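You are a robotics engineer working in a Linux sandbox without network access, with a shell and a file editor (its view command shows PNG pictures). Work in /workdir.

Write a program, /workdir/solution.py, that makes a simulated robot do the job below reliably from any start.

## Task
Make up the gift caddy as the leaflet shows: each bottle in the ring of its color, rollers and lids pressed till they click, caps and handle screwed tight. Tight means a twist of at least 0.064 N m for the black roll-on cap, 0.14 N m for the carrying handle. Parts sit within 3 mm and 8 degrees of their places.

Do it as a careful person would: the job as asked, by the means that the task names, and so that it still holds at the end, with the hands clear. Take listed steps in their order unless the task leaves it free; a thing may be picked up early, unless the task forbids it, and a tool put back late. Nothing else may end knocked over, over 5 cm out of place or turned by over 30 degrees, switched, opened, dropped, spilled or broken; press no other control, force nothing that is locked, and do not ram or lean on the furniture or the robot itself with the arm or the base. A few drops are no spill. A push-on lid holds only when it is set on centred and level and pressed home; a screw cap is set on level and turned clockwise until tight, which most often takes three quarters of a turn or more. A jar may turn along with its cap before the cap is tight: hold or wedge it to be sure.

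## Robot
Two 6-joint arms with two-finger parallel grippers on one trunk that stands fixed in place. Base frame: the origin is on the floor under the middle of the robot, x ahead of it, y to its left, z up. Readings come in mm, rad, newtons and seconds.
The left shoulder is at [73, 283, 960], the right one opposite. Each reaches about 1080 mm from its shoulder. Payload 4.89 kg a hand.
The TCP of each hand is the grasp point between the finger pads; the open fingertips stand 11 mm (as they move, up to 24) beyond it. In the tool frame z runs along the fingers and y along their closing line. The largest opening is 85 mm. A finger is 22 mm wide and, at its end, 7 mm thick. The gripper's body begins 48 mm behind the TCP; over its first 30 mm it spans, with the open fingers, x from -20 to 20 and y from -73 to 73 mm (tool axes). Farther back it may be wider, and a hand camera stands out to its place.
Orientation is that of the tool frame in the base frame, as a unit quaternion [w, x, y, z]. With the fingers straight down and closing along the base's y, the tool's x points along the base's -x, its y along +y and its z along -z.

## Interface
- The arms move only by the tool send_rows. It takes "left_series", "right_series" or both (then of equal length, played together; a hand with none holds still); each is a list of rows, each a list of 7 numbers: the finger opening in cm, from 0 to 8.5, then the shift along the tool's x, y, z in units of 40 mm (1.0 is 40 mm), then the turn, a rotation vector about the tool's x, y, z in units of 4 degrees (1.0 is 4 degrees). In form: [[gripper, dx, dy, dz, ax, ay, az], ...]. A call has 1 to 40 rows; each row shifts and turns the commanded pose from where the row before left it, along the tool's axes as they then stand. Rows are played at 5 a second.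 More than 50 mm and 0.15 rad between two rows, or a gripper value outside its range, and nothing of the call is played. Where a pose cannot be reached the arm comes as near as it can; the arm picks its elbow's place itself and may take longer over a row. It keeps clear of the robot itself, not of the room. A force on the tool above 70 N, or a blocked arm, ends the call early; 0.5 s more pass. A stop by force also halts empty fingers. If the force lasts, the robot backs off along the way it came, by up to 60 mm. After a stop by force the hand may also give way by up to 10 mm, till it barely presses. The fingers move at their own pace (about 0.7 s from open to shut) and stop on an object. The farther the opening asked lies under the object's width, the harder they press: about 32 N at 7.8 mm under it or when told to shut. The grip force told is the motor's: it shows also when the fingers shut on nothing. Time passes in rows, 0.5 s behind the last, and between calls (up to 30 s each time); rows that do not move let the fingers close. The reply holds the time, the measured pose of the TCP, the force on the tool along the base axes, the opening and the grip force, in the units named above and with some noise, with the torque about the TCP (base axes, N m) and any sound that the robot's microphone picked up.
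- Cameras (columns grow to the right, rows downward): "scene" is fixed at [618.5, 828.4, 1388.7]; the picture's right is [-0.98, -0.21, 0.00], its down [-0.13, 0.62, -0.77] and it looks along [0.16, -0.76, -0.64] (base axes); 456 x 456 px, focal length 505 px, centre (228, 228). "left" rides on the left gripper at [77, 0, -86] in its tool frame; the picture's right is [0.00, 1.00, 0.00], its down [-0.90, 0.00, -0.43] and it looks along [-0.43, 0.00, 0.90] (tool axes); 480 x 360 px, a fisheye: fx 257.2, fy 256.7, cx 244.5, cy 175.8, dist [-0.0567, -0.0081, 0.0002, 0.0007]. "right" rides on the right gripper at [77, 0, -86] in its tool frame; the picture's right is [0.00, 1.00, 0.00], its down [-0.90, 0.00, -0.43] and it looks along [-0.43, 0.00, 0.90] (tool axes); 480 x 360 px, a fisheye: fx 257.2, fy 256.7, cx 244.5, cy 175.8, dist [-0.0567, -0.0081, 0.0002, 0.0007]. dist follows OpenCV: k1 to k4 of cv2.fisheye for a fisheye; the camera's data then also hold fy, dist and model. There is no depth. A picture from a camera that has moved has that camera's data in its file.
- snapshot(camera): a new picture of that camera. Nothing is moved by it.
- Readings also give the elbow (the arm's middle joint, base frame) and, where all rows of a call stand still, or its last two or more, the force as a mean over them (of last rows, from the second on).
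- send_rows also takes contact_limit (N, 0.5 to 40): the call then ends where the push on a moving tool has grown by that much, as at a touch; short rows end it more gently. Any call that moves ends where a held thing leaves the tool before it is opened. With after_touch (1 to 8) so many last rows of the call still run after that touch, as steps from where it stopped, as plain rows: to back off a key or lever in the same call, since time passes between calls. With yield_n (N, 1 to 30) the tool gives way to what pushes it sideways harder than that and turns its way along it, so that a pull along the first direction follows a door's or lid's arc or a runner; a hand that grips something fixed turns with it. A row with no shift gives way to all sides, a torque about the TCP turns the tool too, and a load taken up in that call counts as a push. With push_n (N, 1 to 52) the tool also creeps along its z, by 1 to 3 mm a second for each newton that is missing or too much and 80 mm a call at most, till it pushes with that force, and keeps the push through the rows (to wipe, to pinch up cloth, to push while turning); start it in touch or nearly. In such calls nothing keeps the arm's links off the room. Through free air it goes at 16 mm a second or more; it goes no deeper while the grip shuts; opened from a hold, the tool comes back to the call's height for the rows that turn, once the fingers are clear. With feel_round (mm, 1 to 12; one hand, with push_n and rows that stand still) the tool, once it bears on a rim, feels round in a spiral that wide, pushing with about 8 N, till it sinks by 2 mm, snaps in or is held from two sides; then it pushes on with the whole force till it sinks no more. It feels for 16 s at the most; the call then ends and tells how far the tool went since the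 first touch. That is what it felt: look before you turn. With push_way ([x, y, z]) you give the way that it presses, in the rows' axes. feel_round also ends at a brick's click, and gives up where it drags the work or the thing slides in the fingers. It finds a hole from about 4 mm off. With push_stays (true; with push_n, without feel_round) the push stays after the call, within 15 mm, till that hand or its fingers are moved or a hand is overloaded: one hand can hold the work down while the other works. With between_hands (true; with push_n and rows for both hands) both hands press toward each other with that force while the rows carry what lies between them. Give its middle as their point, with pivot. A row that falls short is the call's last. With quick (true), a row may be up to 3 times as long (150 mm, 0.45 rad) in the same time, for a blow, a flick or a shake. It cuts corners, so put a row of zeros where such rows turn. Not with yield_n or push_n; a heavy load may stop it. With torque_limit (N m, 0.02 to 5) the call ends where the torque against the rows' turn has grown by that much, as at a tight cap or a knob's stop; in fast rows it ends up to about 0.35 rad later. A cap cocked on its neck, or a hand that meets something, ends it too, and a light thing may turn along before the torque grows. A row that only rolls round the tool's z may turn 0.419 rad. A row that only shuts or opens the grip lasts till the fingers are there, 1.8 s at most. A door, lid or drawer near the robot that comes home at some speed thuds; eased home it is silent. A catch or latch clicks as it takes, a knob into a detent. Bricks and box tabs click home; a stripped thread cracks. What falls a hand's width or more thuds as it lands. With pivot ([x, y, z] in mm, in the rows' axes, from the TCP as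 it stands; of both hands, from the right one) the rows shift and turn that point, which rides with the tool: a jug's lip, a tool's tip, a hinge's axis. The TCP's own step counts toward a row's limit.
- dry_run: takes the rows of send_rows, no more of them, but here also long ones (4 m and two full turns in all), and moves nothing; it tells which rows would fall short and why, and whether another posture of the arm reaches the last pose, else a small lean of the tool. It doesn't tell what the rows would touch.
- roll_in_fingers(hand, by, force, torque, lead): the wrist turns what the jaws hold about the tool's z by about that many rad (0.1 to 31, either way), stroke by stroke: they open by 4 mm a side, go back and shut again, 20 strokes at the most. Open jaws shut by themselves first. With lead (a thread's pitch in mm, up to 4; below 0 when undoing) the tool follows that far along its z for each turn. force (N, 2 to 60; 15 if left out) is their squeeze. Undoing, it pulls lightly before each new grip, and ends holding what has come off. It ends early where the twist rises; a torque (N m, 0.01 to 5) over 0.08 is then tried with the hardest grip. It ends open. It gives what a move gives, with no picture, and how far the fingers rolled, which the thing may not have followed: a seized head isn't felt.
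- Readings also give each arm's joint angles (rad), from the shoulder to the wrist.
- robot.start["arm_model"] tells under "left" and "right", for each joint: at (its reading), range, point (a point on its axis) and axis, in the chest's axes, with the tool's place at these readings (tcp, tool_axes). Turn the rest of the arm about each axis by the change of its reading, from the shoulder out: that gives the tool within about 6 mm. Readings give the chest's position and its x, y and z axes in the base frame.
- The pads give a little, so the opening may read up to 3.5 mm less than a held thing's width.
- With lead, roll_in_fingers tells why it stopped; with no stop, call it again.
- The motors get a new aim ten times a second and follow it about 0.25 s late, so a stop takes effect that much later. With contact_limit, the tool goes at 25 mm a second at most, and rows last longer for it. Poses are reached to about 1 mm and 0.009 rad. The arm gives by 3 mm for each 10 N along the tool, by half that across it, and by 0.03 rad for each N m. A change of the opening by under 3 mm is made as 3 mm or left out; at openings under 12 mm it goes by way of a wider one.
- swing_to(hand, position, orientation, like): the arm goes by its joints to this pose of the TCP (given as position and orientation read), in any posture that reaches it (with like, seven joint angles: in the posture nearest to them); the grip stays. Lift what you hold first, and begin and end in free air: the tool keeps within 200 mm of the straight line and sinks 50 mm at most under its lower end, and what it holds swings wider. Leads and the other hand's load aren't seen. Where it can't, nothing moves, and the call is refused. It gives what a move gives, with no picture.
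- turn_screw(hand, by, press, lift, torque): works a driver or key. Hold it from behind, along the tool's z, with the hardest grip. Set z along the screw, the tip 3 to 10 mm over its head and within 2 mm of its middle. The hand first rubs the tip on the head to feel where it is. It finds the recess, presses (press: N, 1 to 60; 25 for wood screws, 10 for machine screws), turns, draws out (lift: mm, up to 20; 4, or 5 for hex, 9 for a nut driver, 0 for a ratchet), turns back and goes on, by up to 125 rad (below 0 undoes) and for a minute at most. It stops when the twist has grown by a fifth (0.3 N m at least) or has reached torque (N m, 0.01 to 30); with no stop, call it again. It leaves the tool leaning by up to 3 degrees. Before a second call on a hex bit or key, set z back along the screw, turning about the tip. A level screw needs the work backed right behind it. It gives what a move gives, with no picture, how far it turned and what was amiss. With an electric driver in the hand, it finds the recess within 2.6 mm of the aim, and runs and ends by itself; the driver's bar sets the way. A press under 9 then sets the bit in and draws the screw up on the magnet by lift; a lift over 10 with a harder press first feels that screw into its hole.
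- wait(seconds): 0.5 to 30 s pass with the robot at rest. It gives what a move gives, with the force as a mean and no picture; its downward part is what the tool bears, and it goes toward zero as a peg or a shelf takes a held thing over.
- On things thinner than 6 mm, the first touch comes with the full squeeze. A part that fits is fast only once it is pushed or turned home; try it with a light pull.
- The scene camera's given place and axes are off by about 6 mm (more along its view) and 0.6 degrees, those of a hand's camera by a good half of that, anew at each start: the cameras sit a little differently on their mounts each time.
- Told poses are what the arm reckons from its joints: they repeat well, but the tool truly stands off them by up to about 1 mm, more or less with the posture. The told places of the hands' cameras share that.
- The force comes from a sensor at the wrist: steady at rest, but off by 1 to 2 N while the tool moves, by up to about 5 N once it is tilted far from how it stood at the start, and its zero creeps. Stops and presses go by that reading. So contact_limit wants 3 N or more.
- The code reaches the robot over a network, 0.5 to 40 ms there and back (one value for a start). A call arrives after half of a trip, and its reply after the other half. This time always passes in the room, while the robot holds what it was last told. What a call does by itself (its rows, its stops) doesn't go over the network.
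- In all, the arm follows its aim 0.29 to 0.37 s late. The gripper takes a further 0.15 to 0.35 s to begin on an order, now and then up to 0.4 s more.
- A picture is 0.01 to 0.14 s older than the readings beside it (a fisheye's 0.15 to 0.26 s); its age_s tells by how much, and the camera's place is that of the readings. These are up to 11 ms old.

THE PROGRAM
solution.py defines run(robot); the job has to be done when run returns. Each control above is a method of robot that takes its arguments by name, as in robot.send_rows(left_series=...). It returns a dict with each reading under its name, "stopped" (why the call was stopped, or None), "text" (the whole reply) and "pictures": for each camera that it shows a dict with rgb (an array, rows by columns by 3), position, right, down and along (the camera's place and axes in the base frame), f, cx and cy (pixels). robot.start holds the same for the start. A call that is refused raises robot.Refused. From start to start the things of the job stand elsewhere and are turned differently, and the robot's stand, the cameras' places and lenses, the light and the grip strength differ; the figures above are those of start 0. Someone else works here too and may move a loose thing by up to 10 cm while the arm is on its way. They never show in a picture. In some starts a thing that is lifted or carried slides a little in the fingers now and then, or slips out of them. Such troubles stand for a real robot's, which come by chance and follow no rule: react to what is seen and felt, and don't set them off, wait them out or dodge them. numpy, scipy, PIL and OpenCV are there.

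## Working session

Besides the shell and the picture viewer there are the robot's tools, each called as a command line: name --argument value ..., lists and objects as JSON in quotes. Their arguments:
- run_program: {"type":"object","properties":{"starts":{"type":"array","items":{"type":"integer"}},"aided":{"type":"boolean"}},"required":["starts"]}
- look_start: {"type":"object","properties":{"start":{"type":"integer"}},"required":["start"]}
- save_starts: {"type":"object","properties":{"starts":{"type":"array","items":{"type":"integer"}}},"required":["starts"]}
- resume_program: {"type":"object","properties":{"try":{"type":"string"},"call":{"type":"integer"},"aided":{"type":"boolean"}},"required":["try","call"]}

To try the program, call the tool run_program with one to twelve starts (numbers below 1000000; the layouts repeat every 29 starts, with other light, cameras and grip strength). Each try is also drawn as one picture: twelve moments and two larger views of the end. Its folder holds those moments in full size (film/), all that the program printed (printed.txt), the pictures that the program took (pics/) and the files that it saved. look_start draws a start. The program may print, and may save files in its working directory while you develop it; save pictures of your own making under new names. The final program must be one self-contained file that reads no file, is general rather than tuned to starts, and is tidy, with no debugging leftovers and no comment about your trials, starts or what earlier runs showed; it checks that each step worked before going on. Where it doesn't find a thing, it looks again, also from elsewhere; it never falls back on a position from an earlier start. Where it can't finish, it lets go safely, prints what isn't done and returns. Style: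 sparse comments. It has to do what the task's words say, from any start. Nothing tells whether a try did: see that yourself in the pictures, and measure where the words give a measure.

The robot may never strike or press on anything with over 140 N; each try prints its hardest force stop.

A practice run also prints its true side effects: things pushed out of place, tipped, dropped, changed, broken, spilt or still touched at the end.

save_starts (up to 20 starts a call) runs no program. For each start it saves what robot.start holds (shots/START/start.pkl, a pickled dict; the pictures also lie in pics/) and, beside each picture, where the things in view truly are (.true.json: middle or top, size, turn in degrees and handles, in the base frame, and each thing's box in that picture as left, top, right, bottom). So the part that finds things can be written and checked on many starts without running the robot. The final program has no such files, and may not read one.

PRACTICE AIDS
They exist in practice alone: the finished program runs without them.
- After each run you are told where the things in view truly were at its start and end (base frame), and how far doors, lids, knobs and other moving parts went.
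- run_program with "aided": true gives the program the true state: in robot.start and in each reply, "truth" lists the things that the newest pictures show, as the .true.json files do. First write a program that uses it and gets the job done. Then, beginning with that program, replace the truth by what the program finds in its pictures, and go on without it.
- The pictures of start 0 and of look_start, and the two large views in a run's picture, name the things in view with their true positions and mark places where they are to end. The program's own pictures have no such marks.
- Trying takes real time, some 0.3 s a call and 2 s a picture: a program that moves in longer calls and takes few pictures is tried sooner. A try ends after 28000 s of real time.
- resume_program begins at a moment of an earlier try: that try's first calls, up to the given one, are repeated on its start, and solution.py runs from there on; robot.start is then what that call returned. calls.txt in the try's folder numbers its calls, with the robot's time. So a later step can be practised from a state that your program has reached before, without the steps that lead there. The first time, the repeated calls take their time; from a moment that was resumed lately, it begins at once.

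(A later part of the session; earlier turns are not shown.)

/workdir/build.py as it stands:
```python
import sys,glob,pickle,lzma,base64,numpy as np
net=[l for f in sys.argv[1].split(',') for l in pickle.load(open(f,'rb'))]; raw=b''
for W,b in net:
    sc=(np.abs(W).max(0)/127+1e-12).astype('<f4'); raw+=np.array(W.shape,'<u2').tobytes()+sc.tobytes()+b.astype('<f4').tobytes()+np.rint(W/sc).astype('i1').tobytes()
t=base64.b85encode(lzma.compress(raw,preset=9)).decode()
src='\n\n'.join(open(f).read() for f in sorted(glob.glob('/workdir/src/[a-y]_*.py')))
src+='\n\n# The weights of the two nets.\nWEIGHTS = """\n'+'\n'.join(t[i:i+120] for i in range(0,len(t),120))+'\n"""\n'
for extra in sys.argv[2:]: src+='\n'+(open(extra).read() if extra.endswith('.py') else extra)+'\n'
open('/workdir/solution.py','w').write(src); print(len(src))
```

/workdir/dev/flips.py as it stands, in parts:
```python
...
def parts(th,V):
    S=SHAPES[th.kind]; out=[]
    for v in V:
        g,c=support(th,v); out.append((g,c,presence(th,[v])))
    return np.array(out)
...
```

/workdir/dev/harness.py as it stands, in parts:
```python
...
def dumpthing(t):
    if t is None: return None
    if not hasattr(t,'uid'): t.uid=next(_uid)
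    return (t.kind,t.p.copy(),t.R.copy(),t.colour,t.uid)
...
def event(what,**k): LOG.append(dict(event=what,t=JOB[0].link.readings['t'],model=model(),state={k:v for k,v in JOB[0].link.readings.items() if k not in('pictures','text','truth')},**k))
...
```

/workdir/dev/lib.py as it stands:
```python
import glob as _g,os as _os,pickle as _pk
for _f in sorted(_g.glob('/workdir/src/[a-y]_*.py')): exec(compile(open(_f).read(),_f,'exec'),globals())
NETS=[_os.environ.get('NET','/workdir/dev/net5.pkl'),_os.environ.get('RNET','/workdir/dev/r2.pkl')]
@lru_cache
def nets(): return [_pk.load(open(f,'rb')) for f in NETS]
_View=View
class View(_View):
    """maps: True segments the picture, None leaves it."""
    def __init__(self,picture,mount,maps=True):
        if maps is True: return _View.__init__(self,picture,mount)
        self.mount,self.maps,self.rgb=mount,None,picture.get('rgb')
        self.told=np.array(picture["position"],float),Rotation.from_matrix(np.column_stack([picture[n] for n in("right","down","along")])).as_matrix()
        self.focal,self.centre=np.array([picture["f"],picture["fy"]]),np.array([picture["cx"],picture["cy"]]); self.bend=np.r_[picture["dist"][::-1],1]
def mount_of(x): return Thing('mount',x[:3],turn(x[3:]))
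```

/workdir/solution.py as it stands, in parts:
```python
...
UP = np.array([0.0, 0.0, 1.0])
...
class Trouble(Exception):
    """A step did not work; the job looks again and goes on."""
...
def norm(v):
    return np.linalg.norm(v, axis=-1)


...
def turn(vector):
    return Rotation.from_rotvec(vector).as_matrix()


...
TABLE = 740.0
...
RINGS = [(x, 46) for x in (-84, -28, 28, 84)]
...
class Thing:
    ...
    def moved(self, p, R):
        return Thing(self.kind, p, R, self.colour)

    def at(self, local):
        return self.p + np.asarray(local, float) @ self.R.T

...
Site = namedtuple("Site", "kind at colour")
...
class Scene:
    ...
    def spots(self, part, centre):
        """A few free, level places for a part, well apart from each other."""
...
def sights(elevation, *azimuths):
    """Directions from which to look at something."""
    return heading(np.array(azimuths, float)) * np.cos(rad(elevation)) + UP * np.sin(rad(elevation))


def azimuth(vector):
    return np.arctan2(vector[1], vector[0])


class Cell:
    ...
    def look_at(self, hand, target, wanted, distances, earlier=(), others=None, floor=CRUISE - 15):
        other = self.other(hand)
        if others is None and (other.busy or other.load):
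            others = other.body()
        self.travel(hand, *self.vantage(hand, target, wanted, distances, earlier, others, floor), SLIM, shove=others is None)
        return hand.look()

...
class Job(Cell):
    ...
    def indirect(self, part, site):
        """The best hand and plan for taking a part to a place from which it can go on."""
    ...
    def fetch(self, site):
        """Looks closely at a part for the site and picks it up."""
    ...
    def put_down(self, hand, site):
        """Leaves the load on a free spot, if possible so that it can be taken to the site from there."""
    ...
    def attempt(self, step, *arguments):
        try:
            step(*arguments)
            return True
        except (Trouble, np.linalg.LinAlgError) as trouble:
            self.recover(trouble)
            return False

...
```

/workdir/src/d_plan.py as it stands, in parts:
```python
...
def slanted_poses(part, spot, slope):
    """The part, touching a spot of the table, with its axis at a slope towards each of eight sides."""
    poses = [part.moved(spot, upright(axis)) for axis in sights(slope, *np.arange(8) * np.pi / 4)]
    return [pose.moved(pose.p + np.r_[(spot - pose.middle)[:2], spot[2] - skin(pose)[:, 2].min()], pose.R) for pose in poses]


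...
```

```bash
cd /workdir/dev; cat > collect2.py <<'E'
RNG=np.random.default_rng()
def resting_poses(part,spot):
    return [p.moved(p.middle+turn(UP*OFF[0])@(p.p-p.middle),turn(UP*OFF[0])@p.R) for p in slanted_poses(part,spot,0)][OFF[1]::OFF[2]]
OFF=[0.,0,1]
def follow_truth(job,part):
    T=[t for e in LOG[-1:] for t in e.get('truth') or () if t['name'].split()[-1]==part.kind and abs(t['tilt']-90)<8 and (part.kind!='bottle' or t['name'].split()[0].replace('tea','green')==part.colour)]
    if T:
        c=min((np.array(t['centre']) for t in T),key=lambda c:norm(c-part.middle))
        if norm(c-part.middle)<(300 if part.kind=='bottle' else 60): part.p=part.p+c-part.middle
def TEST(job):
    job.attempt(job.survey); s=job.scene; laid=[]; spots=s.spots
    todo=[p for p in s.loose if p.kind=='bottle']+[p for p in s.loose if p.kind=='cap'][:3]; choose=job.choose
    def lay(part,n):
        OFF[:]=RNG.uniform(0,.8),RNG.integers(2),2
        s.spots=(lambda p,side:[s.caddy.at([x,0,25]) for x in(-55,50)]) if n==3 else lambda p,side:[x for x in spots(p,side) if x[0]>660][RNG.integers(2):] or spots(p,side)
        def pickout(parts,site):
            r=job.indirect(parts[0],None)
            if not r: s.spots=spots; OFF[1:]=0,1; r=job.indirect(parts[0],None)
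            if not r: raise Trouble('no plan')
            return r
        job.choose=pickout; job.find=lambda site:[min((p for p in s.loose if p.kind==part.kind),key=lambda p:norm(p.middle-part.middle))]
        hand=job.fetch(Site(part.kind,RINGS[0],part.colour)); job.put_down(hand,None); p=list(s.loose)[-1]; event('laid',part=dumpthing(p))
        hand.look(); follow_truth(job,p); laid.append(p)
    for n,part in enumerate(todo):
        if not job.attempt(lay,part,n):
            for h in job.hands:
                if h.load: job.attempt(job.put_down,h,None)
    def look(p,k,hand):
        b=azimuth(p.axis); a=b+[.6,-.6,np.pi+.6,np.pi-.6][k%4]+RNG.normal(0,.3) if k<8 else RNG.uniform(0,6.3)
        job.look_at(hand,p.middle+RNG.normal(0,[12,12,0]),sights(RNG.uniform(38,62) if k<8 else RNG.uniform(55,85),a),(RNG.uniform(140,215),),floor=TABLE+50); follow_truth(job,p)
    for p in laid:
        for k in range(12 if p.kind=='bottle' else 9): job.attempt(look,p,k,job.hands[int(p.p[1]<0)])
E
cd ..; cp solution.py dev/sol_032.py; python build.py dev/net6.pkl,dev/r3.pkl dev/harness.py dev/collect2.py; cat dev/fake.py | head -70
```

```text
533107
# kinematic dry run of the whole job on the clean layouts
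import os,sys,time,pickle,traceback,lib
from lib import *
from label import TSIZE
from replay import START
class Fake:
    class Refused(Exception): pass
    def __init__(s):
        s.start=dict(START); s.st={k:v for k,v in START.items() if k!='pictures'}; s.n=0; s.t=0; s.held={h:0 for h in HANDS}; s.f=0
    def send_rows(s,left_series=None,right_series=None,**k):
        h='left' if left_series else 'right'; rows=left_series or right_series; assert len(rows)<=40
        p=np.array(s.st[h+'_position']); R=Rotation.from_quat(s.st[h+'_orientation'],scalar_first=True).as_matrix()
        names=[f.name for f in traceback.extract_stack()]
        for r in rows:
            q=3 if k.get('quick') else 1
            assert norm(np.array(r[1:4]))*40<=50*q and norm(np.array(r[4:]))*rad(4)<=.15*q,(r,names)
            p=p+R@np.array(r[1:4])*40; R=R@turn(np.array(r[4:])*rad(4))
        w=rows[-1][0]*10; hand=JOB.hands[h=='right']
        m=hand.arm.joints(p,R)[1]
        if m<-.02: print('   margin',round(float(m),2),h,names[-6:-1])
        if 'grip' in names: s.held[h]=w+8 if w<s.st[h+'_gripper_width']-4 and not s.held[h] else 0
        heard=''
        if names[-5]=='press' and len(rows)<=5: s.f+=5; heard='snap'*(s.f==15); p=np.array(s.st[h+'_position'])-UP*(s.f<15)*2; hand.p=p
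        else: s.f=0
        s.st.update({h+'_position':p,h+'_orientation':Rotation.from_matrix(R).as_quat(scalar_first=True),h+'_gripper_width':s.held[h] or w,h+'_grasp_force':35*bool(s.held[h]),h+'_mean force':[0,0,s.f],
          h+'_torque':[0,0,.3*('stroke' in names and 'grip' not in names and JOB.turned[CUR[0]]>(1 if CUR[0].kind=='handle' or any(h.busy for h in JOB.hands) else 13))],h+'_force':[0,0,0],'stopped':None,'heard':heard})
        s.n+=1; s.t+=len(rows)*.2+.5; return s.st
class V:
    def __init__(s,h): s.eye=h.p+h.R@CAMERA_AT
Hand.look=lambda s:V(s)
lib.fit=lambda t,*a,**k:t; lib.support=lambda *a:(10,10); lib.rested=lambda t,v:t
Scene.refresh=lambda *a:None; Scene.examine=lambda s,p,v:p; Scene.track_caddy=lambda *a:True
Job.read_load=lambda *a:None; Job.confirm=lambda s,site,*a:SEATS[site.kind].home; Job.gauge=lambda s,h,site,v:s.scene.seat(site).p*[1,1,0]
def setup(start):
    global JOB
    F=pickle.load(open(f'/workdir/dev/fits/{start}.pkl','rb')); T=[Thing(*a) for a in F['things']]; tb=F['table']
    JOB=j=Job(Fake()); s=j.scene
    def survey(turned=0):
        list(j.sweep()); s.caddy=[t for t in T if t.kind=='caddy'][0]; [j.circle(h,3) for h in j.hands[::-1]]
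        s.boards=[t for t in T if 'board' in t.kind]; s.leaflet=[t for t in T if t.kind=='leaflet'][0]; s.loose={t:1. for t in T if t.kind in PARTS}
        s.bounds=np.hstack([TRUNK,box((tb[0]-5,-1500,0),(1500,1500,TABLE)),box((-500,-1500,0),(1500,tb[1]+10,2500)),box((-500,-1500,0),(tb[0]+25,tb[1]+40,2500))])
        x,y=GRID[...,0],GRID[...,1]; s.bare=(x>tb[0])&(y>tb[1])&(y<tb[1]+TSIZE[1])&~((x>tb[0]+270)&(y<tb[1]+200))
    j.survey=survey; return j
_pd=Job.put_down; PD=[]
def pd(s,h,site):
    PD.append(h.load.kind[0]); _pd(s,h,site)
    if os.environ.get('V'): t=list(s.scene.loose)[-1]; print('put',h.name,t.kind,t.colour,t.middle.round(),t.axis.round(1))
_sp=Job.screw_plan; SP=[]
def sp(s,site): r=_sp(s,site); SP.append('%.1f%s'%(r[1].first-r[1].last,'W'*(not r[2] and site.kind=='cap'))); return r
Job.screw_plan=sp
Job.put_down=pd
_rc=Job.recover; TR=[]
def rc(s,t): TR.append((title(CUR[0]),str(t),[f.name for f in traceback.extract_tb(t.__traceback__)][2:])); [s.withdraw(h) for h in s.hands]
Job.recover=rc
_ad=Job.advance; CUR=[None]
def ad(s,site): CUR[0]=site; return _ad(s,site)
Job.advance=ad
_dt=lib.detour; DT=[]
def dt(*a):
    r=_dt(*a); DT.append(bool(r))
    if os.environ.get('V'): print([f.name for f in traceback.extract_stack()][3:-2],r and len(r),a[0].round(1),a[1].round(1))
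    return r
lib.detour=dt
if __name__=='__main__':
    for st in sys.argv[1:]:
        t=time.time(); PD.clear(); SP.clear(); TR.clear(); DT.clear(); j=setup(int(st)); j.work(); j.finish()
        print(st,'calls',j.link.robot.n,'sim %.0f cpu %.0f'%(j.link.robot.t,time.time()-t),'layovers',''.join(PD),'strokes',*SP,'detours',sum(DT),len(DT)-sum(DT),flush=True)
        for k,c in Counter(map(str,TR)).items(): print('    ',c,k)
```

```bash
cd /workdir/dev; export OPENBLAS_NUM_THREADS=1; (NET=net6.pkl python mkw.py $(ls ../ds/b/032*.info | xargs -n1 basename | sed 's/.info//') > mkw32.log 2>&1; NET=net6.pkl python mk2.py b 031_start122 031_start123 031_start124 > mk31b.log 2>&1 ) > /dev/null 2>&1 &
sleep 1; echo started
```

```text
started
```

run_program --starts '[200,201,202,203,204,205,206,207,208,209,210,211]' --aided true

```text
start 200: the program ran to its end; ended at 681 s after 324 calls; force stops 0; side effects: none; picture: runs/033_start200/film.png
truly, at the start (base frame, mm): caddy block middle [820.0, -4.0, 752.0], turned 74.0 degrees; lavender roll-on bottle middle [915.0, 255.0, 787.0], turned -122.0 degrees; tea tree roll-on bottle middle [852.0, 370.0, 787.0], turned 147.0 degrees; rose roll-on bottle middle [926.0, 192.0, 787.0], turned -55.0 degrees; citrus roll-on bottle middle [968.0, 292.0, 777.0], turned 58.0 degrees; honey balm pot middle [836.0, -203.0, 767.0], turned -95.0 degrees; honey balm pot middle [673.0, -253.0, 757.0], turned -48.0 degrees; honey balm pot middle [821.0, -351.0, 767.0], turned -91.0 degrees; small honey dipper middle [903.0, -228.0, 794.0], turned -91.0 degrees; ball roller middle [775.0, 403.0, 748.0], turned -141.0 degrees; black roll-on cap middle [760.0, 346.0, 765.0], turned 32.0 degrees; ball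 roller middle [844.0, 263.0, 758.0], turned 73.0 degrees; black roll-on cap middle [716.0, 408.0, 755.0], turned 145.0 degrees; ball roller middle [835.0, 329.0, 758.0], turned 102.0 degrees; black roll-on cap middle [768.0, 243.0, 765.0], turned -85.0 degrees; ball roller middle [733.0, 191.0, 765.0], turned -90.0 degrees
truly, at the end (base frame, mm): caddy block middle [820.0, -4.0, 752.0], turned 74.0 degrees; lavender roll-on bottle middle [680.0, 80.0, 753.0], turned -73.0 degrees; tea tree roll-on bottle middle [668.0, 488.0, 753.0], turned 126.0 degrees; rose roll-on bottle middle [767.0, 486.0, 753.0], turned -22.0 degrees; citrus roll-on bottle middle [806.0, -56.0, 778.0], turned -119.0 degrees; honey balm pot middle [836.0, -203.0, 767.0], turned -95.0 degrees; honey balm pot middle [673.0, -253.0, 757.0], turned -48.0 degrees; honey balm pot middle [821.0, -351.0, 767.0], turned -91.0 degrees; small honey dipper middle [903.0, -228.0, 794.0], turned -91.0 degrees; ball roller middle [775.0, 403.0, 748.0], turned -141.0 degrees; black roll-on cap middle [990.0, 230.0, 753.0], turned 116.0 degrees; ball roller middle [848.0, 262.0, 758.0], turned -17.0 degrees; black roll-on cap middle [716.0, 408.0, 755.0], turned 145.0 degrees; ball roller middle [839.0, 329.0, 758.0], turned 13.0 degrees; black roll-on cap middle [790.0, 281.0, 763.0], turned -86.0 degrees; ball roller middle [733.0, 191.0, 765.0], turned -90.0 degrees
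Not done: lavender bottle, green bottle, rose bottle, citrus bottle, lavender roller, green roller, rose roller, citrus roller, lavender cap, green cap, rose cap, citrus cap, pot, pot, pot, lid, lid, lid, dipper, handle
[]

start 201: the program ran to its end; ended at 594 s after 290 calls; force stops 0; side effects: none; picture: runs/033_start201/film.png
truly, at the start (base frame, mm): caddy block middle [789.0, 27.0, 752.0], turned -179.0 degrees; lavender roll-on bottle middle [975.0, 234.0, 753.0], turned -89.0 degrees; tea tree roll-on bottle middle [846.0, 372.0, 787.0], turned 117.0 degrees; rose roll-on bottle middle [945.0, 302.0, 777.0], turned 139.0 degrees; citrus roll-on bottle middle [899.0, 331.0, 787.0], turned 163.0 degrees; honey balm pot middle [813.0, -200.0, 767.0], turned -90.0 degrees; honey balm pot middle [678.0, -304.0, 764.0], turned 99.0 degrees; honey balm pot middle [821.0, -419.0, 757.0], turned 80.0 degrees; small honey dipper middle [893.0, -225.0, 794.0], turned -90.0 degrees; ball roller middle [793.0, 273.0, 758.0], turned -37.0 degrees; black roll-on cap middle [752.0, 415.0, 755.0], turned -67.0 degrees; ball roller middle [700.0, 298.0, 758.0], turned -43.0 degrees; black roll-on cap middle [846.0, 318.0, 765.0], turned -13.0 degrees; ball roller middle [794.0, 378.0, 758.0], turned 1.0 degrees; black roll-on cap middle [856.0, 255.0, 765.0], turned -155.0 degrees; ball roller middle [802.0, 146.0, 748.0], turned -80.0 degrees
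truly, at the end (base frame, mm): caddy block middle [789.0, 27.0, 752.0], turned -179.0 degrees; lavender roll-on bottle middle [957.0, 229.0, 757.0], turned -95.0 degrees; tea tree roll-on bottle middle [682.0, 465.0, 753.0], turned 108.0 degrees; rose roll-on bottle middle [840.0, 467.0, 753.0], turned -69.0 degrees; citrus roll-on bottle middle [1060.0, 311.0, 753.0], turned 54.0 degrees; honey balm pot middle [813.0, -200.0, 767.0], turned -90.0 degrees; honey balm pot middle [678.0, -304.0, 764.0], turned 99.0 degrees; honey balm pot middle [821.0, -419.0, 757.0], turned 80.0 degrees; small honey dipper middle [893.0, -225.0, 794.0], turned -90.0 degrees; ball roller middle [793.0, 273.0, 758.0], turned -37.0 degrees; black roll-on cap middle [752.0, 415.0, 755.0], turned -67.0 degrees; ball roller middle [700.0, 298.0, 758.0], turned -43.0 degrees; black roll-on cap middle [951.0, 436.0, 753.0], turned -65.0 degrees; ball roller middle [794.0, 378.0, 758.0], turned 1.0 degrees; black roll-on cap middle [963.0, 107.0, 753.0], turned 138.0 degrees; ball roller middle [802.0, 146.0, 748.0], turned -80.0 degrees
Not done: lavender bottle, green bottle, rose bottle, citrus bottle, lavender roller, green roller, rose roller, citrus roller, lavender cap, green cap, rose cap, citrus cap, pot, pot, pot, lid, lid, lid, dipper, handle
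['the bottle slipped out of the fingers']

start 202: the program ran to its end; ended at 620 s after 319 calls; force stops 0; side effects: none; picture: runs/033_start202/film.png
truly, at the start (base frame, mm): caddy block middle [735.0, 56.0, 752.0], turned 3.0 degrees; lavender roll-on bottle middle [885.0, 242.0, 787.0], turned -51.0 degrees; tea tree roll-on bottle middle [841.0, 354.0, 787.0], turned 45.0 degrees; rose roll-on bottle middle [976.0, 289.0, 753.0], turned -91.0 degrees; citrus roll-on bottle middle [960.0, 367.0, 777.0], turned 17.0 degrees; honey balm pot middle [650.0, -146.0, 757.0], turned -128.0 degrees; honey balm pot middle [813.0, -225.0, 767.0], turned -90.0 degrees; honey balm pot middle [828.0, -329.0, 767.0], turned 173.0 degrees; small honey dipper middle [893.0, -175.0, 794.0], turned -90.0 degrees; ball roller middle [769.0, 362.0, 758.0], turned 77.0 degrees; black roll-on cap middle [842.0, 400.0, 765.0], turned -173.0 degrees; ball roller middle [703.0, 326.0, 758.0], turned -24.0 degrees; black roll-on cap middle [704.0, 473.0, 753.0], turned -172.0 degrees; ball roller middle [819.0, 471.0, 748.0], turned 9.0 degrees; black roll-on cap middle [916.0, 426.0, 765.0], turned -138.0 degrees; ball roller middle [769.0, 211.0, 758.0], turned 169.0 degrees
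truly, at the end (base frame, mm): caddy block middle [735.0, 56.0, 752.0], turned 3.0 degrees; lavender roll-on bottle middle [771.0, 546.0, 753.0], turned -80.0 degrees; tea tree roll-on bottle middle [999.0, 473.0, 753.0], turned -76.0 degrees; rose roll-on bottle middle [680.0, 52.0, 778.0], turned -70.0 degrees; citrus roll-on bottle middle [910.0, 520.0, 753.0], turned -52.0 degrees; honey balm pot middle [650.0, -146.0, 757.0], turned -128.0 degrees; honey balm pot middle [813.0, -225.0, 767.0], turned -90.0 degrees; honey balm pot middle [828.0, -329.0, 767.0], turned 173.0 degrees; small honey dipper middle [893.0, -175.0, 794.0], turned -90.0 degrees; ball roller middle [773.0, 364.0, 758.0], turned 28.0 degrees; black roll-on cap middle [798.0, 279.0, 763.0], turned -168.0 degrees; ball roller middle [707.0, 328.0, 758.0], turned 26.0 degrees; black roll-on cap middle [704.0, 473.0, 753.0], turned -172.0 degrees; ball roller middle [819.0, 471.0, 748.0], turned 9.0 degrees; black roll-on cap middle [991.0, 238.0, 753.0], turned 131.0 degrees; ball roller middle [769.0, 211.0, 758.0], turned -163.0 degrees
Not done: lavender bottle, green bottle, rose bottle, citrus bottle, lavender roller, green roller, rose roller, citrus roller, lavender cap, green cap, rose cap, citrus cap, pot, pot, pot, lid, lid, lid, dipper, handle
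[]

start 203: the program ran to its end; ended at 634 s after 325 calls; force stops 0; side effects: none; picture: runs/033_start203/film.png
truly, at the start (base frame, mm): caddy block middle [844.0, 55.0, 752.0], turned 48.0 degrees; lavender roll-on bottle middle [886.0, 297.0, 787.0], turned -90.0 degrees; tea tree roll-on bottle middle [785.0, 476.0, 777.0], turned -64.0 degrees; rose roll-on bottle middle [945.0, 253.0, 777.0], turned -39.0 degrees; citrus roll-on bottle middle [958.0, 335.0, 777.0], turned 166.0 degrees; honey balm pot middle [957.0, -270.0, 757.0], turned -130.0 degrees; honey balm pot middle [813.0, -225.0, 767.0], turned -90.0 degrees; honey balm pot middle [832.0, -388.0, 757.0], turned -153.0 degrees; small honey dipper middle [893.0, -175.0, 794.0], turned -90.0 degrees; ball roller middle [752.0, 340.0, 758.0], turned 61.0 degrees; black roll-on cap middle [713.0, 459.0, 755.0], turned -20.0 degrees; ball roller middle [843.0, 364.0, 758.0], turned 1.0 degrees; black roll-on cap middle [752.0, 381.0, 765.0], turned -2.0 degrees; ball roller middle [704.0, 397.0, 758.0], turned -54.0 degrees; black roll-on cap middle [808.0, 297.0, 765.0], turned -90.0 degrees; ball roller middle [766.0, 241.0, 758.0], turned 37.0 degrees
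truly, at the end (base frame, mm): caddy block middle [844.0, 55.0, 752.0], turned 48.0 degrees; lavender roll-on bottle middle [879.0, 92.0, 778.0], turned -64.0 degrees; tea tree roll-on bottle middle [670.0, 536.0, 753.0], turned -83.0 degrees; rose roll-on bottle middle [980.0, 401.0, 753.0], turned -113.0 degrees; citrus roll-on bottle middle [1000.0, 463.0, 753.0], turned 91.0 degrees; honey balm pot middle [957.0, -270.0, 757.0], turned -130.0 degrees; honey balm pot middle [813.0, -225.0, 767.0], turned -90.0 degrees; honey balm pot middle [832.0, -388.0, 757.0], turned -153.0 degrees; small honey dipper middle [893.0, -175.0, 794.0], turned -90.0 degrees; ball roller middle [752.0, 340.0, 758.0], turned 61.0 degrees; black roll-on cap middle [713.0, 459.0, 755.0], turned -20.0 degrees; ball roller middle [843.0, 364.0, 758.0], turned 1.0 degrees; black roll-on cap middle [742.0, 147.0, 753.0], turned 100.0 degrees; ball roller middle [704.0, 397.0, 758.0], turned -54.0 degrees; black roll-on cap middle [812.0, 290.0, 763.0], turned -72.0 degrees; ball roller middle [766.0, 241.0, 758.0], turned 37.0 degrees
Not done: lavender bottle, green bottle, rose bottle, citrus bottle, lavender roller, green roller, rose roller, citrus roller, lavender cap, green cap, rose cap, citrus cap, pot, pot, pot, lid, lid, lid, dipper, handle
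[]

start 204: the program ran to its end; ended at 622 s after 326 calls; force stops 0; side effects: none; picture: runs/033_start204/film.png
truly, at the start (base frame, mm): caddy block middle [804.0, -29.0, 752.0], turned 22.0 degrees; lavender roll-on bottle middle [942.0, 200.0, 777.0], turned -156.0 degrees; tea tree roll-on bottle middle [812.0, 277.0, 787.0], turned -39.0 degrees; rose roll-on bottle middle [974.0, 273.0, 753.0], turned 90.0 degrees; citrus roll-on bottle middle [981.0, 156.0, 753.0], turned -79.0 degrees; honey balm pot middle [813.0, -250.0, 767.0], turned -90.0 degrees; honey balm pot middle [661.0, -243.0, 757.0], turned 75.0 degrees; honey balm pot middle [813.0, -400.0, 767.0], turned -90.0 degrees; small honey dipper middle [893.0, -275.0, 794.0], turned -90.0 degrees; ball roller middle [911.0, 372.0, 748.0], turned -161.0 degrees; black roll-on cap middle [792.0, 371.0, 753.0], turned 8.0 degrees; ball roller middle [808.0, 235.0, 758.0], turned -165.0 degrees; black roll-on cap middle [721.0, 384.0, 755.0], turned 59.0 degrees; ball roller middle [772.0, 221.0, 758.0], turned -32.0 degrees; black roll-on cap middle [729.0, 277.0, 765.0], turned 168.0 degrees; ball roller middle [755.0, 130.0, 758.0], turned -73.0 degrees
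truly, at the end (base frame, mm): caddy block middle [804.0, -29.0, 752.0], turned 22.0 degrees; lavender roll-on bottle middle [972.0, 441.0, 753.0], turned 133.0 degrees; tea tree roll-on bottle middle [850.0, -11.0, 778.0], turned -82.0 degrees; rose roll-on bottle middle [772.0, 449.0, 753.0], turned 147.0 degrees; citrus roll-on bottle middle [1078.0, 197.0, 753.0], turned -53.0 degrees; honey balm pot middle [813.0, -250.0, 767.0], turned -90.0 degrees; honey balm pot middle [661.0, -243.0, 757.0], turned 75.0 degrees; honey balm pot middle [813.0, -400.0, 767.0], turned -90.0 degrees; small honey dipper middle [893.0, -275.0, 794.0], turned -90.0 degrees; ball roller middle [911.0, 372.0, 748.0], turned -161.0 degrees; black roll-on cap middle [830.0, 400.0, 753.0], turned 151.0 degrees; ball roller middle [808.0, 235.0, 758.0], turned -165.0 degrees; black roll-on cap middle [690.0, 400.0, 753.0], turned 78.0 degrees; ball roller middle [772.0, 221.0, 758.0], turned -32.0 degrees; black roll-on cap middle [729.0, 277.0, 765.0], turned 168.0 degrees; ball roller middle [755.0, 130.0, 758.0], turned -73.0 degrees
Not done: lavender bottle, green bottle, rose bottle, citrus bottle, lavender roller, green roller, rose roller, citrus roller, lavender cap, green cap, rose cap, citrus cap, pot, pot, pot, lid, lid, lid, dipper, handle
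[]

start 205: the program ran to its end; ended at 661 s after 325 calls; force stops 0; side effects: none; picture: runs/033_start205/film.png
truly, at the start (base frame, mm): caddy block middle [793.0, -21.0, 752.0], turned -21.0 degrees; lavender roll-on bottle middle [1014.0, 258.0, 777.0], turned -133.0 degrees; tea tree roll-on bottle middle [902.0, 352.0, 787.0], turned 96.0 degrees; rose roll-on bottle middle [1006.0, 194.0, 777.0], turned 4.0 degrees; citrus roll-on bottle middle [992.0, 325.0, 777.0], turned 28.0 degrees; honey balm pot middle [713.0, -271.0, 757.0], turned -1.0 degrees; honey balm pot middle [997.0, -212.0, 763.0], turned -113.0 degrees; honey balm pot middle [850.0, -427.0, 757.0], turned -120.0 degrees; small honey dipper middle [943.0, -225.0, 794.0], turned -90.0 degrees; ball roller middle [838.0, 421.0, 748.0], turned 71.0 degrees; black roll-on cap middle [957.0, 415.0, 755.0], turned -103.0 degrees; ball roller middle [826.0, 480.0, 748.0], turned -51.0 degrees; black roll-on cap middle [833.0, 352.0, 765.0], turned 41.0 degrees; ball roller middle [775.0, 410.0, 748.0], turned 36.0 degrees; black roll-on cap middle [761.0, 280.0, 765.0], turned -47.0 degrees; ball roller middle [803.0, 168.0, 758.0], turned -8.0 degrees
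truly, at the end (base frame, mm): caddy block middle [793.0, -21.0, 752.0], turned -21.0 degrees; lavender roll-on bottle middle [921.0, 500.0, 753.0], turned 50.0 degrees; tea tree roll-on bottle middle [841.0, -37.0, 778.0], turned 106.0 degrees; rose roll-on bottle middle [721.0, 479.0, 753.0], turned 137.0 degrees; citrus roll-on bottle middle [859.0, 220.0, 763.0], turned -35.0 degrees; honey balm pot middle [713.0, -271.0, 757.0], turned -1.0 degrees; honey balm pot middle [997.0, -212.0, 763.0], turned -113.0 degrees; honey balm pot middle [850.0, -427.0, 757.0], turned -120.0 degrees; small honey dipper middle [943.0, -225.0, 794.0], turned -90.0 degrees; ball roller middle [838.0, 421.0, 748.0], turned 71.0 degrees; black roll-on cap middle [688.0, 230.0, 753.0], turned -129.0 degrees; ball roller middle [826.0, 480.0, 748.0], turned -51.0 degrees; black roll-on cap middle [910.0, 97.0, 753.0], turned -115.0 degrees; ball roller middle [775.0, 410.0, 748.0], turned 36.0 degrees; black roll-on cap middle [689.0, 312.0, 753.0], turned -61.0 degrees; ball roller middle [807.0, 169.0, 758.0], turned 9.0 degrees
Not done: lavender bottle, green bottle, rose bottle, citrus bottle, lavender roller, green roller, rose roller, citrus roller, lavender cap, green cap, rose cap, citrus cap, pot, pot, pot, lid, lid, lid, dipper, handle
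[]

start 206: the program ran to its end; ended at 476 s after 239 calls; force stops 0; side effects: none; picture: runs/033_start206/film.png
truly, at the start (base frame, mm): caddy block middle [775.0, 54.0, 752.0], turned 39.0 degrees; lavender roll-on bottle middle [944.0, 276.0, 777.0], turned 127.0 degrees; tea tree roll-on bottle middle [841.0, 457.0, 777.0], turned 149.0 degrees; rose roll-on bottle middle [979.0, 300.0, 753.0], turned 87.0 degrees; citrus roll-on bottle middle [886.0, 353.0, 787.0], turned -90.0 degrees; honey balm pot middle [804.0, -156.0, 767.0], turned -87.0 degrees; honey balm pot middle [808.0, -231.0, 767.0], turned -87.0 degrees; honey balm pot middle [743.0, -377.0, 757.0], turned -157.0 degrees; small honey dipper middle [885.0, -177.0, 794.0], turned -87.0 degrees; ball roller middle [765.0, 312.0, 758.0], turned -70.0 degrees; black roll-on cap middle [704.0, 465.0, 755.0], turned 68.0 degrees; ball roller middle [727.0, 317.0, 758.0], turned -106.0 degrees; black roll-on cap middle [834.0, 354.0, 765.0], turned -44.0 degrees; ball roller middle [765.0, 401.0, 758.0], turned -73.0 degrees; black roll-on cap middle [841.0, 297.0, 765.0], turned -27.0 degrees; ball roller middle [733.0, 241.0, 765.0], turned -90.0 degrees
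truly, at the end (base frame, mm): caddy block middle [775.0, 54.0, 752.0], turned 39.0 degrees; lavender roll-on bottle middle [944.0, 276.0, 777.0], turned 127.0 degrees; tea tree roll-on bottle middle [782.0, 519.0, 753.0], turned 133.0 degrees; rose roll-on bottle middle [979.0, 300.0, 753.0], turned 87.0 degrees; citrus roll-on bottle middle [925.0, -26.0, 753.0], turned -121.0 degrees; honey balm pot middle [804.0, -156.0, 767.0], turned -87.0 degrees; honey balm pot middle [808.0, -231.0, 767.0], turned -87.0 degrees; honey balm pot middle [743.0, -377.0, 757.0], turned -157.0 degrees; small honey dipper middle [885.0, -177.0, 794.0], turned -87.0 degrees; ball roller middle [765.0, 312.0, 758.0], turned -70.0 degrees; black roll-on cap middle [704.0, 465.0, 755.0], turned 68.0 degrees; ball roller middle [727.0, 317.0, 758.0], turned -106.0 degrees; black roll-on cap middle [815.0, 84.0, 778.0], turned -87.0 degrees; ball roller middle [765.0, 401.0, 758.0], turned -74.0 degrees; black roll-on cap middle [918.0, 149.0, 753.0], turned 5.0 degrees; ball roller middle [733.0, 241.0, 765.0], turned -90.0 degrees
Not done: lavender bottle, green bottle, rose bottle, citrus bottle, lavender roller, green roller, rose roller, citrus roller, lavender cap, green cap, rose cap, citrus cap, pot, pot, pot, lid, lid, lid, dipper, handle
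[]

start 207: the program ran to its end; ended at 643 s after 326 calls; force stops 0; side effects: none; picture: runs/033_start207/film.png
truly, at the start (base frame, mm): caddy block middle [807.0, -26.0, 752.0], turned -11.0 degrees; lavender roll-on bottle middle [980.0, 204.0, 765.0], turned -26.0 degrees; tea tree roll-on bottle middle [718.0, 411.0, 777.0], turned -172.0 degrees; rose roll-on bottle middle [886.0, 191.0, 787.0], turned -90.0 degrees; citrus roll-on bottle middle [976.0, 293.0, 753.0], turned -85.0 degrees; honey balm pot middle [960.0, -274.0, 757.0], turned -118.0 degrees; honey balm pot middle [817.0, -203.0, 767.0], turned 84.0 degrees; honey balm pot middle [812.0, -411.0, 763.0], turned -86.0 degrees; small honey dipper middle [900.0, -226.0, 794.0], turned -89.0 degrees; ball roller middle [850.0, 414.0, 748.0], turned 4.0 degrees; black roll-on cap middle [829.0, 333.0, 765.0], turned 116.0 degrees; ball roller middle [761.0, 246.0, 758.0], turned 2.0 degrees; black roll-on cap middle [765.0, 363.0, 765.0], turned -118.0 degrees; ball roller middle [772.0, 307.0, 758.0], turned -21.0 degrees; black roll-on cap middle [808.0, 247.0, 765.0], turned -90.0 degrees; ball roller middle [835.0, 163.0, 758.0], turned -19.0 degrees
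truly, at the end (base frame, mm): caddy block middle [807.0, -26.0, 752.0], turned -11.0 degrees; lavender roll-on bottle middle [920.0, 468.0, 753.0], turned -21.0 degrees; tea tree roll-on bottle middle [670.0, 458.0, 753.0], turned -114.0 degrees; rose roll-on bottle middle [1010.0, 390.0, 753.0], turned -110.0 degrees; citrus roll-on bottle middle [754.0, -16.0, 778.0], turned 172.0 degrees; honey balm pot middle [960.0, -274.0, 757.0], turned -118.0 degrees; honey balm pot middle [817.0, -203.0, 767.0], turned 84.0 degrees; small honey dipper middle [900.0, -226.0, 794.0], turned -89.0 degrees; ball roller middle [850.0, 414.0, 748.0], turned 4.0 degrees; black roll-on cap middle [779.0, 454.0, 753.0], turned 93.0 degrees; ball roller middle [763.0, 243.0, 758.0], turned -70.0 degrees; black roll-on cap middle [754.0, 335.0, 765.0], turned -119.0 degrees; ball roller middle [775.0, 311.0, 758.0], turned 54.0 degrees; black roll-on cap middle [821.0, 259.0, 763.0], turned -93.0 degrees; ball roller middle [837.0, 167.0, 758.0], turned 57.0 degrees; black roll-on cap middle [792.0, 198.0, 763.0], turned 116.0 degrees
Not done: lavender bottle, green bottle, rose bottle, citrus bottle, lavender roller, green roller, rose roller, citrus roller, lavender cap, green cap, rose cap, citrus cap, pot, pot, pot, lid, lid, lid, dipper, handle
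[]

start 208: the program ran to its end; ended at 654 s after 322 calls; force stops 0; side effects: none; picture: runs/033_start208/film.png
truly, at the start (base frame, mm): caddy block middle [782.0, -65.0, 752.0], turned 147.0 degrees; lavender roll-on bottle middle [903.0, 228.0, 787.0], turned 114.0 degrees; tea tree roll-on bottle middle [914.0, 334.0, 787.0], turned 145.0 degrees; rose roll-on bottle middle [947.0, 173.0, 777.0], turned -76.0 degrees; citrus roll-on bottle middle [961.0, 234.0, 777.0], turned 132.0 degrees; honey balm pot middle [948.0, -314.0, 762.0], turned 114.0 degrees; honey balm pot middle [813.0, -325.0, 767.0], turned -90.0 degrees; honey balm pot middle [792.0, -488.0, 757.0], turned -122.0 degrees; small honey dipper middle [893.0, -275.0, 794.0], turned -90.0 degrees; ball roller middle [829.0, 201.0, 758.0], turned 36.0 degrees; black roll-on cap middle [722.0, 377.0, 755.0], turned -119.0 degrees; ball roller middle [752.0, 269.0, 758.0], turned -3.0 degrees; black roll-on cap middle [797.0, 374.0, 753.0], turned 180.0 degrees; ball roller middle [771.0, 198.0, 758.0], turned -58.0 degrees; black roll-on cap middle [858.0, 381.0, 755.0], turned 161.0 degrees; ball roller middle [733.0, 141.0, 765.0], turned -90.0 degrees
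truly, at the end (base frame, mm): caddy block middle [782.0, -65.0, 752.0], turned 147.0 degrees; lavender roll-on bottle middle [831.0, -93.0, 778.0], turned 20.0 degrees; tea tree roll-on bottle middle [1018.0, 392.0, 753.0], turned 137.0 degrees; rose roll-on bottle middle [662.0, 380.0, 753.0], turned 152.0 degrees; citrus roll-on bottle middle [920.0, 30.0, 753.0], turned 42.0 degrees; honey balm pot middle [948.0, -314.0, 762.0], turned 114.0 degrees; honey balm pot middle [813.0, -325.0, 767.0], turned -90.0 degrees; honey balm pot middle [792.0, -488.0, 757.0], turned -122.0 degrees; small honey dipper middle [893.0, -275.0, 794.0], turned -90.0 degrees; ball roller middle [829.0, 201.0, 758.0], turned 36.0 degrees; black roll-on cap middle [842.0, 449.0, 753.0], turned 136.0 degrees; ball roller middle [752.0, 269.0, 758.0], turned -3.0 degrees; black roll-on cap middle [811.0, 299.0, 763.0], turned -100.0 degrees; ball roller middle [771.0, 198.0, 758.0], turned -58.0 degrees; black roll-on cap middle [762.0, 437.0, 753.0], turned 110.0 degrees; ball roller middle [733.0, 141.0, 765.0], turned -90.0 degrees
Not done: lavender bottle, green bottle, rose bottle, citrus bottle, lavender roller, green roller, rose roller, citrus roller, lavender cap, green cap, rose cap, citrus cap, pot, pot, pot, lid, lid, lid, dipper, handle
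[]

start 209: the program ran to its end; ended at 640 s after 321 calls; force stops 0; side effects: none; picture: runs/033_start209/film.png
truly, at the start (base frame, mm): caddy block middle [842.0, 44.0, 752.0], turned 169.0 degrees; lavender roll-on bottle middle [1028.0, 286.0, 753.0], turned -92.0 degrees; tea tree roll-on bottle middle [786.0, 417.0, 777.0], turned 103.0 degrees; rose roll-on bottle middle [936.0, 191.0, 787.0], turned -90.0 degrees; citrus roll-on bottle middle [1024.0, 196.0, 766.0], turned 124.0 degrees; honey balm pot middle [863.0, -200.0, 767.0], turned -90.0 degrees; honey balm pot middle [1004.0, -319.0, 757.0], turned 135.0 degrees; honey balm pot middle [863.0, -350.0, 767.0], turned -90.0 degrees; small honey dipper middle [943.0, -225.0, 794.0], turned -90.0 degrees; ball roller middle [808.0, 291.0, 758.0], turned 6.0 degrees; black roll-on cap middle [817.0, 374.0, 765.0], turned -2.0 degrees; ball roller middle [895.0, 275.0, 758.0], turned -37.0 degrees; black roll-on cap middle [931.0, 411.0, 755.0], turned -55.0 degrees; ball roller middle [807.0, 238.0, 758.0], turned -83.0 degrees; black roll-on cap middle [752.0, 236.0, 765.0], turned -17.0 degrees; ball roller middle [783.0, 191.0, 765.0], turned -90.0 degrees
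truly, at the end (base frame, mm): caddy block middle [842.0, 44.0, 752.0], turned 169.0 degrees; lavender roll-on bottle middle [792.0, 54.0, 778.0], turned -112.0 degrees; tea tree roll-on bottle middle [1059.0, 380.0, 753.0], turned 93.0 degrees; rose roll-on bottle middle [721.0, 479.0, 753.0], turned -35.0 degrees; citrus roll-on bottle middle [858.0, 472.0, 753.0], turned 129.0 degrees; honey balm pot middle [863.0, -200.0, 767.0], turned -90.0 degrees; honey balm pot middle [1004.0, -319.0, 757.0], turned 135.0 degrees; honey balm pot middle [863.0, -350.0, 767.0], turned -90.0 degrees; small honey dipper middle [943.0, -225.0, 794.0], turned -90.0 degrees; ball roller middle [808.0, 291.0, 758.0], turned 6.0 degrees; black roll-on cap middle [688.0, 228.0, 753.0], turned -110.0 degrees; ball roller middle [895.0, 275.0, 758.0], turned -37.0 degrees; black roll-on cap middle [931.0, 411.0, 755.0], turned -55.0 degrees; ball roller middle [807.0, 238.0, 758.0], turned -83.0 degrees; black roll-on cap middle [688.0, 290.0, 753.0], turned -49.0 degrees; ball roller middle [783.0, 191.0, 765.0], turned -90.0 degrees
Not done: lavender bottle, green bottle, rose bottle, citrus bottle, lavender roller, green roller, rose roller, citrus roller, lavender cap, green cap, rose cap, citrus cap, pot, pot, pot, lid, lid, lid, dipper, handle
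[]

start 210: the program ran to its end; ended at 643 s after 322 calls; force stops 0; side effects: none; picture: runs/033_start210/film.png
truly, at the start (base frame, mm): caddy block middle [789.0, 49.0, 752.0], turned 42.0 degrees; lavender roll-on bottle middle [886.0, 297.0, 787.0], turned -90.0 degrees; tea tree roll-on bottle middle [705.0, 363.0, 787.0], turned -161.0 degrees; rose roll-on bottle middle [963.0, 289.0, 764.0], turned -66.0 degrees; citrus roll-on bottle middle [981.0, 346.0, 753.0], turned -90.0 degrees; honey balm pot middle [958.0, -266.0, 757.0], turned 176.0 degrees; honey balm pot middle [815.0, -198.0, 767.0], turned 135.0 degrees; honey balm pot middle [831.0, -333.0, 767.0], turned 50.0 degrees; small honey dipper middle [893.0, -175.0, 794.0], turned -90.0 degrees; ball roller middle [762.0, 387.0, 758.0], turned 68.0 degrees; black roll-on cap middle [712.0, 474.0, 755.0], turned -138.0 degrees; ball roller middle [864.0, 472.0, 748.0], turned -51.0 degrees; black roll-on cap middle [778.0, 439.0, 765.0], turned 121.0 degrees; ball roller middle [758.0, 350.0, 758.0], turned 83.0 degrees; black roll-on cap middle [701.0, 292.0, 765.0], turned -30.0 degrees; ball roller middle [733.0, 241.0, 765.0], turned -90.0 degrees
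truly, at the end (base frame, mm): caddy block middle [789.0, 49.0, 752.0], turned 42.0 degrees; lavender roll-on bottle middle [962.0, 512.0, 753.0], turned 48.0 degrees; tea tree roll-on bottle middle [793.0, 527.0, 753.0], turned -54.0 degrees; rose roll-on bottle middle [936.0, -23.0, 753.0], turned -131.0 degrees; citrus roll-on bottle middle [747.0, 12.0, 778.0], turned -83.0 degrees; honey balm pot middle [958.0, -266.0, 757.0], turned 176.0 degrees; honey balm pot middle [815.0, -198.0, 767.0], turned 135.0 degrees; honey balm pot middle [831.0, -333.0, 767.0], turned 50.0 degrees; small honey dipper middle [893.0, -175.0, 794.0], turned -90.0 degrees; ball roller middle [765.0, 389.0, 758.0], turned 20.0 degrees; black roll-on cap middle [712.0, 474.0, 755.0], turned -138.0 degrees; ball roller middle [864.0, 472.0, 748.0], turned -51.0 degrees; black roll-on cap middle [932.0, 147.0, 753.0], turned 116.0 degrees; ball roller middle [762.0, 352.0, 758.0], turned 32.0 degrees; black roll-on cap middle [821.0, 320.0, 763.0], turned -42.0 degrees; ball roller middle [733.0, 241.0, 765.0], turned -90.0 degrees
Not done: lavender bottle, green bottle, rose bottle, citrus bottle, lavender roller, green roller, rose roller, citrus roller, lavender cap, green cap, rose cap, citrus cap, pot, pot, pot, lid, lid, lid, dipper, handle
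[]

start 211: the program ran to its end; ended at 667 s after 325 calls; force stops 0; side effects: none; picture: runs/033_start211/film.png
truly, at the start (base frame, mm): caddy block middle [799.0, -9.0, 752.0], turned -35.0 degrees; lavender roll-on bottle middle [936.0, 247.0, 787.0], turned -90.0 degrees; tea tree roll-on bottle middle [816.0, 346.0, 787.0], turned 100.0 degrees; rose roll-on bottle middle [992.0, 219.0, 777.0], turned 51.0 degrees; citrus roll-on bottle middle [1033.0, 291.0, 753.0], turned 104.0 degrees; honey balm pot middle [863.0, -200.0, 767.0], turned -90.0 degrees; honey balm pot middle [863.0, -275.0, 767.0], turned -90.0 degrees; honey balm pot middle [787.0, -336.0, 767.0], turned -20.0 degrees; small honey dipper middle [943.0, -225.0, 794.0], turned -90.0 degrees; ball roller middle [850.0, 402.0, 748.0], turned 102.0 degrees; black roll-on cap middle [932.0, 403.0, 755.0], turned -1.0 degrees; ball roller middle [859.0, 255.0, 758.0], turned 50.0 degrees; black roll-on cap middle [770.0, 422.0, 755.0], turned -19.0 degrees; ball roller middle [1036.0, 330.0, 748.0], turned 160.0 degrees; black roll-on cap middle [906.0, 297.0, 765.0], turned -170.0 degrees; ball roller middle [821.0, 165.0, 758.0], turned 99.0 degrees
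truly, at the end (base frame, mm): caddy block middle [799.0, -9.0, 752.0], turned -35.0 degrees; lavender roll-on bottle middle [958.0, 493.0, 753.0], turned -38.0 degrees; tea tree roll-on bottle middle [710.0, 489.0, 753.0], turned 134.0 degrees; rose roll-on bottle middle [840.0, -38.0, 778.0], turned -49.0 degrees; citrus roll-on bottle middle [950.0, 80.0, 753.0], turned 88.0 degrees; honey balm pot middle [863.0, -200.0, 767.0], turned -90.0 degrees; honey balm pot middle [863.0, -275.0, 767.0], turned -90.0 degrees; honey balm pot middle [787.0, -336.0, 767.0], turned -20.0 degrees; small honey dipper middle [943.0, -225.0, 794.0], turned -90.0 degrees; ball roller middle [850.0, 402.0, 748.0], turned 102.0 degrees; black roll-on cap middle [932.0, 403.0, 755.0], turned -1.0 degrees; ball roller middle [859.0, 255.0, 758.0], turned 50.0 degrees; black roll-on cap middle [770.0, 450.0, 753.0], turned -54.0 degrees; ball roller middle [1036.0, 330.0, 748.0], turned 160.0 degrees; black roll-on cap middle [690.0, 230.0, 753.0], turned -121.0 degrees; ball roller middle [821.0, 165.0, 758.0], turned 98.0 degrees
Not done: lavender bottle, green bottle, rose bottle, citrus bottle, lavender roller, green roller, rose roller, citrus roller, lavender cap, green cap, rose cap, citrus cap, pot, pot, pot, lid, lid, lid, dipper, handle
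[]
```

```bash
cd /workdir; for r in runs/033_*; do grep -h survey $r/log.txt | cut -c1-140; done; head -20 runs/033_start206/log.txt | cut -c1-200; cat dev/mk31b.log dev/mkw32.log | cut -c1-100
```

```text
  63.4 survey [820.53, -4.16, 740.29] {'bottle': 4, 'roller': 4, 'cap': 4, 'pot': 3, 'lid': 3, 'dipper': 1, 'handle': 1} [('bottle board', a
  60.5 survey [788.29, 27.78, 739.87] {'bottle': 4, 'roller': 4, 'cap': 4, 'pot': 3, 'lid': 3, 'dipper': 1, 'handle': 1} [('bottle board', a
  59.0 survey [735.17, 56.31, 740.27] {'bottle': 4, 'roller': 4, 'cap': 4, 'pot': 3, 'lid': 3, 'dipper': 1, 'handle': 1} [('bottle board', a
  62.9 survey [843.63, 53.95, 740.75] {'bottle': 4, 'roller': 4, 'cap': 4, 'pot': 3, 'lid': 3, 'dipper': 1, 'handle': 1} [('bottle board', a
  63.4 survey [802.98, -29.63, 739.14] {'bottle': 4, 'roller': 4, 'cap': 4, 'pot': 3, 'lid': 3, 'dipper': 1, 'handle': 1} [('bottle board', 
  62.5 survey [793.68, -20.92, 739.22] {'bottle': 4, 'roller': 4, 'cap': 4, 'pot': 3, 'lid': 3, 'dipper': 0, 'handle': 1} [('bottle board', 
  59.3 survey [775.05, 53.9, 739.29] {'bottle': 2, 'roller': 4, 'cap': 4, 'pot': 3, 'lid': 3, 'dipper': 1, 'handle': 1} [('bottle board', ar
  58.4 survey [807.17, -26.86, 739.6] {'bottle': 4, 'roller': 4, 'cap': 4, 'pot': 3, 'lid': 3, 'dipper': 0, 'handle': 1} [('bottle board', a
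  64.4 survey [782.04, -64.38, 740.0] {'bottle': 4, 'roller': 4, 'cap': 4, 'pot': 3, 'lid': 3, 'dipper': 1, 'handle': 1} [('bottle board', a
  64.1 survey [842.12, 43.96, 739.36] {'bottle': 4, 'roller': 4, 'cap': 4, 'pot': 3, 'lid': 3, 'dipper': 1, 'handle': 1} [('bottle board', a
  62.0 survey [788.76, 48.87, 739.27] {'bottle': 4, 'roller': 4, 'cap': 4, 'pot': 3, 'lid': 3, 'dipper': 1, 'handle': 1} [('bottle board', a
  63.2 survey [798.59, -8.59, 739.9] {'bottle': 4, 'roller': 4, 'cap': 4, 'pot': 3, 'lid': 3, 'dipper': 1, 'handle': 1} [('bottle board', ar
  59.3 survey [775.05, 53.9, 739.29] {'bottle': 2, 'roller': 4, 'cap': 4, 'pot': 3, 'lid': 3, 'dipper': 1, 'handle': 1} [('bottle board', array([807., 325.])), ('pot board', array([ 802., -231.]))] [1
  83.4 pick left bottle [840.6, 456.8, 777.0] [0.0, 0.0, 1.0] lean 60 open 44
  94.0  got 25.5
 103.7    #50 put_down l [771.1, 512.1, 772.3] F [0.68, 1.55, -0.7] Tz -0.03 w 25.5  
 105.2    #51 put_down l [771.1, 512.2, 770.9] F [0.56, 1.24, -1.22] Tz -0.01 w 25.5  
 106.6    #52 put_down l [771.0, 512.2, 769.5] F [0.64, 1.23, -0.92] Tz -0.02 w 25.5  
 108.1    #53 put_down l [771.2, 512.1, 768.4] F [0.57, 1.14, -0.79] Tz -0.02 w 25.5  
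 109.6    #54 put_down l [771.0, 512.2, 767.6] F [0.54, 1.54, 2.02] Tz 0.0 w 25.5  
 114.0 put down [780.0, 520.0, 753.0] [-0.74, -0.68, 0.0]
 127.3 pick left bottle [885.9, 353.1, 787.0] [-0.0, 0.0, 1.0] lean 60 open 44
 138.1  got 26.0
 148.0    #70 put_down l [910.3, -24.4, 771.5] F [1.1, 0.53, -0.66] Tz -0.09 w 26.0  
 149.5    #71 put_down l [910.4, -24.2, 770.4] F [1.18, 0.3, -0.61] Tz -0.07 w 26.0  
 151.0    #72 put_down l [910.4, -24.3, 769.3] F [0.77, 0.3, -0.43] Tz -0.07 w 26.0  
 152.5    #73 put_down l [910.5, -24.3, 768.4] F [0.81, 0.39, 1.46] Tz -0.06 w 26.0  
 156.4 put down [920.0, -30.0, 753.0] [-0.85, 0.52, 0.0]
 171.2 pick left cap [807.6, 241.6, 765.5] [0.0, 0.0, 1.0] lean 45 open 43.6
 181.7  got 26.0
 191.3    #89 put_down l [777.2, 251.1, 781.7] F [1.49, 1.69, -1.02] Tz -0.07 w 26.0  
 192.7    #90 put_down l [777.1, 251.0, 780.3] F [1.29, 1.7, -0.55] Tz -0.08 w 26.0  
/workdir/dev/mk2.py:96: RuntimeWarning: overflow encountered in cast
  v.depth=C.z.astype(np.float16); C.c[:]=0
031_start122 188 pictures; shift rms [0.27 0.41 0.3 ] off 1 held b0.54 b0.46 b0.50 b0.49 r0.34 r0.23
81s
031_start123 190 pictures; shift rms [0.3  0.25 0.37] off 0 held b0.56 b0.57 b0.49 b0.48 r0.44 r0.36
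84s
031_start124 190 pictures; shift rms [0.25 0.28 0.25] off 0 held b0.48 b0.38 b0.45 b0.54 r0.23 r0.16
76s
032_start125 143
032_start126 166
032_start127 311
032_start128 151
032_start129 135
032_start130 133
032_start131 253
032_start132 194
032_start133 137
032_start134 142
032_start135 122
032_start136 151
```

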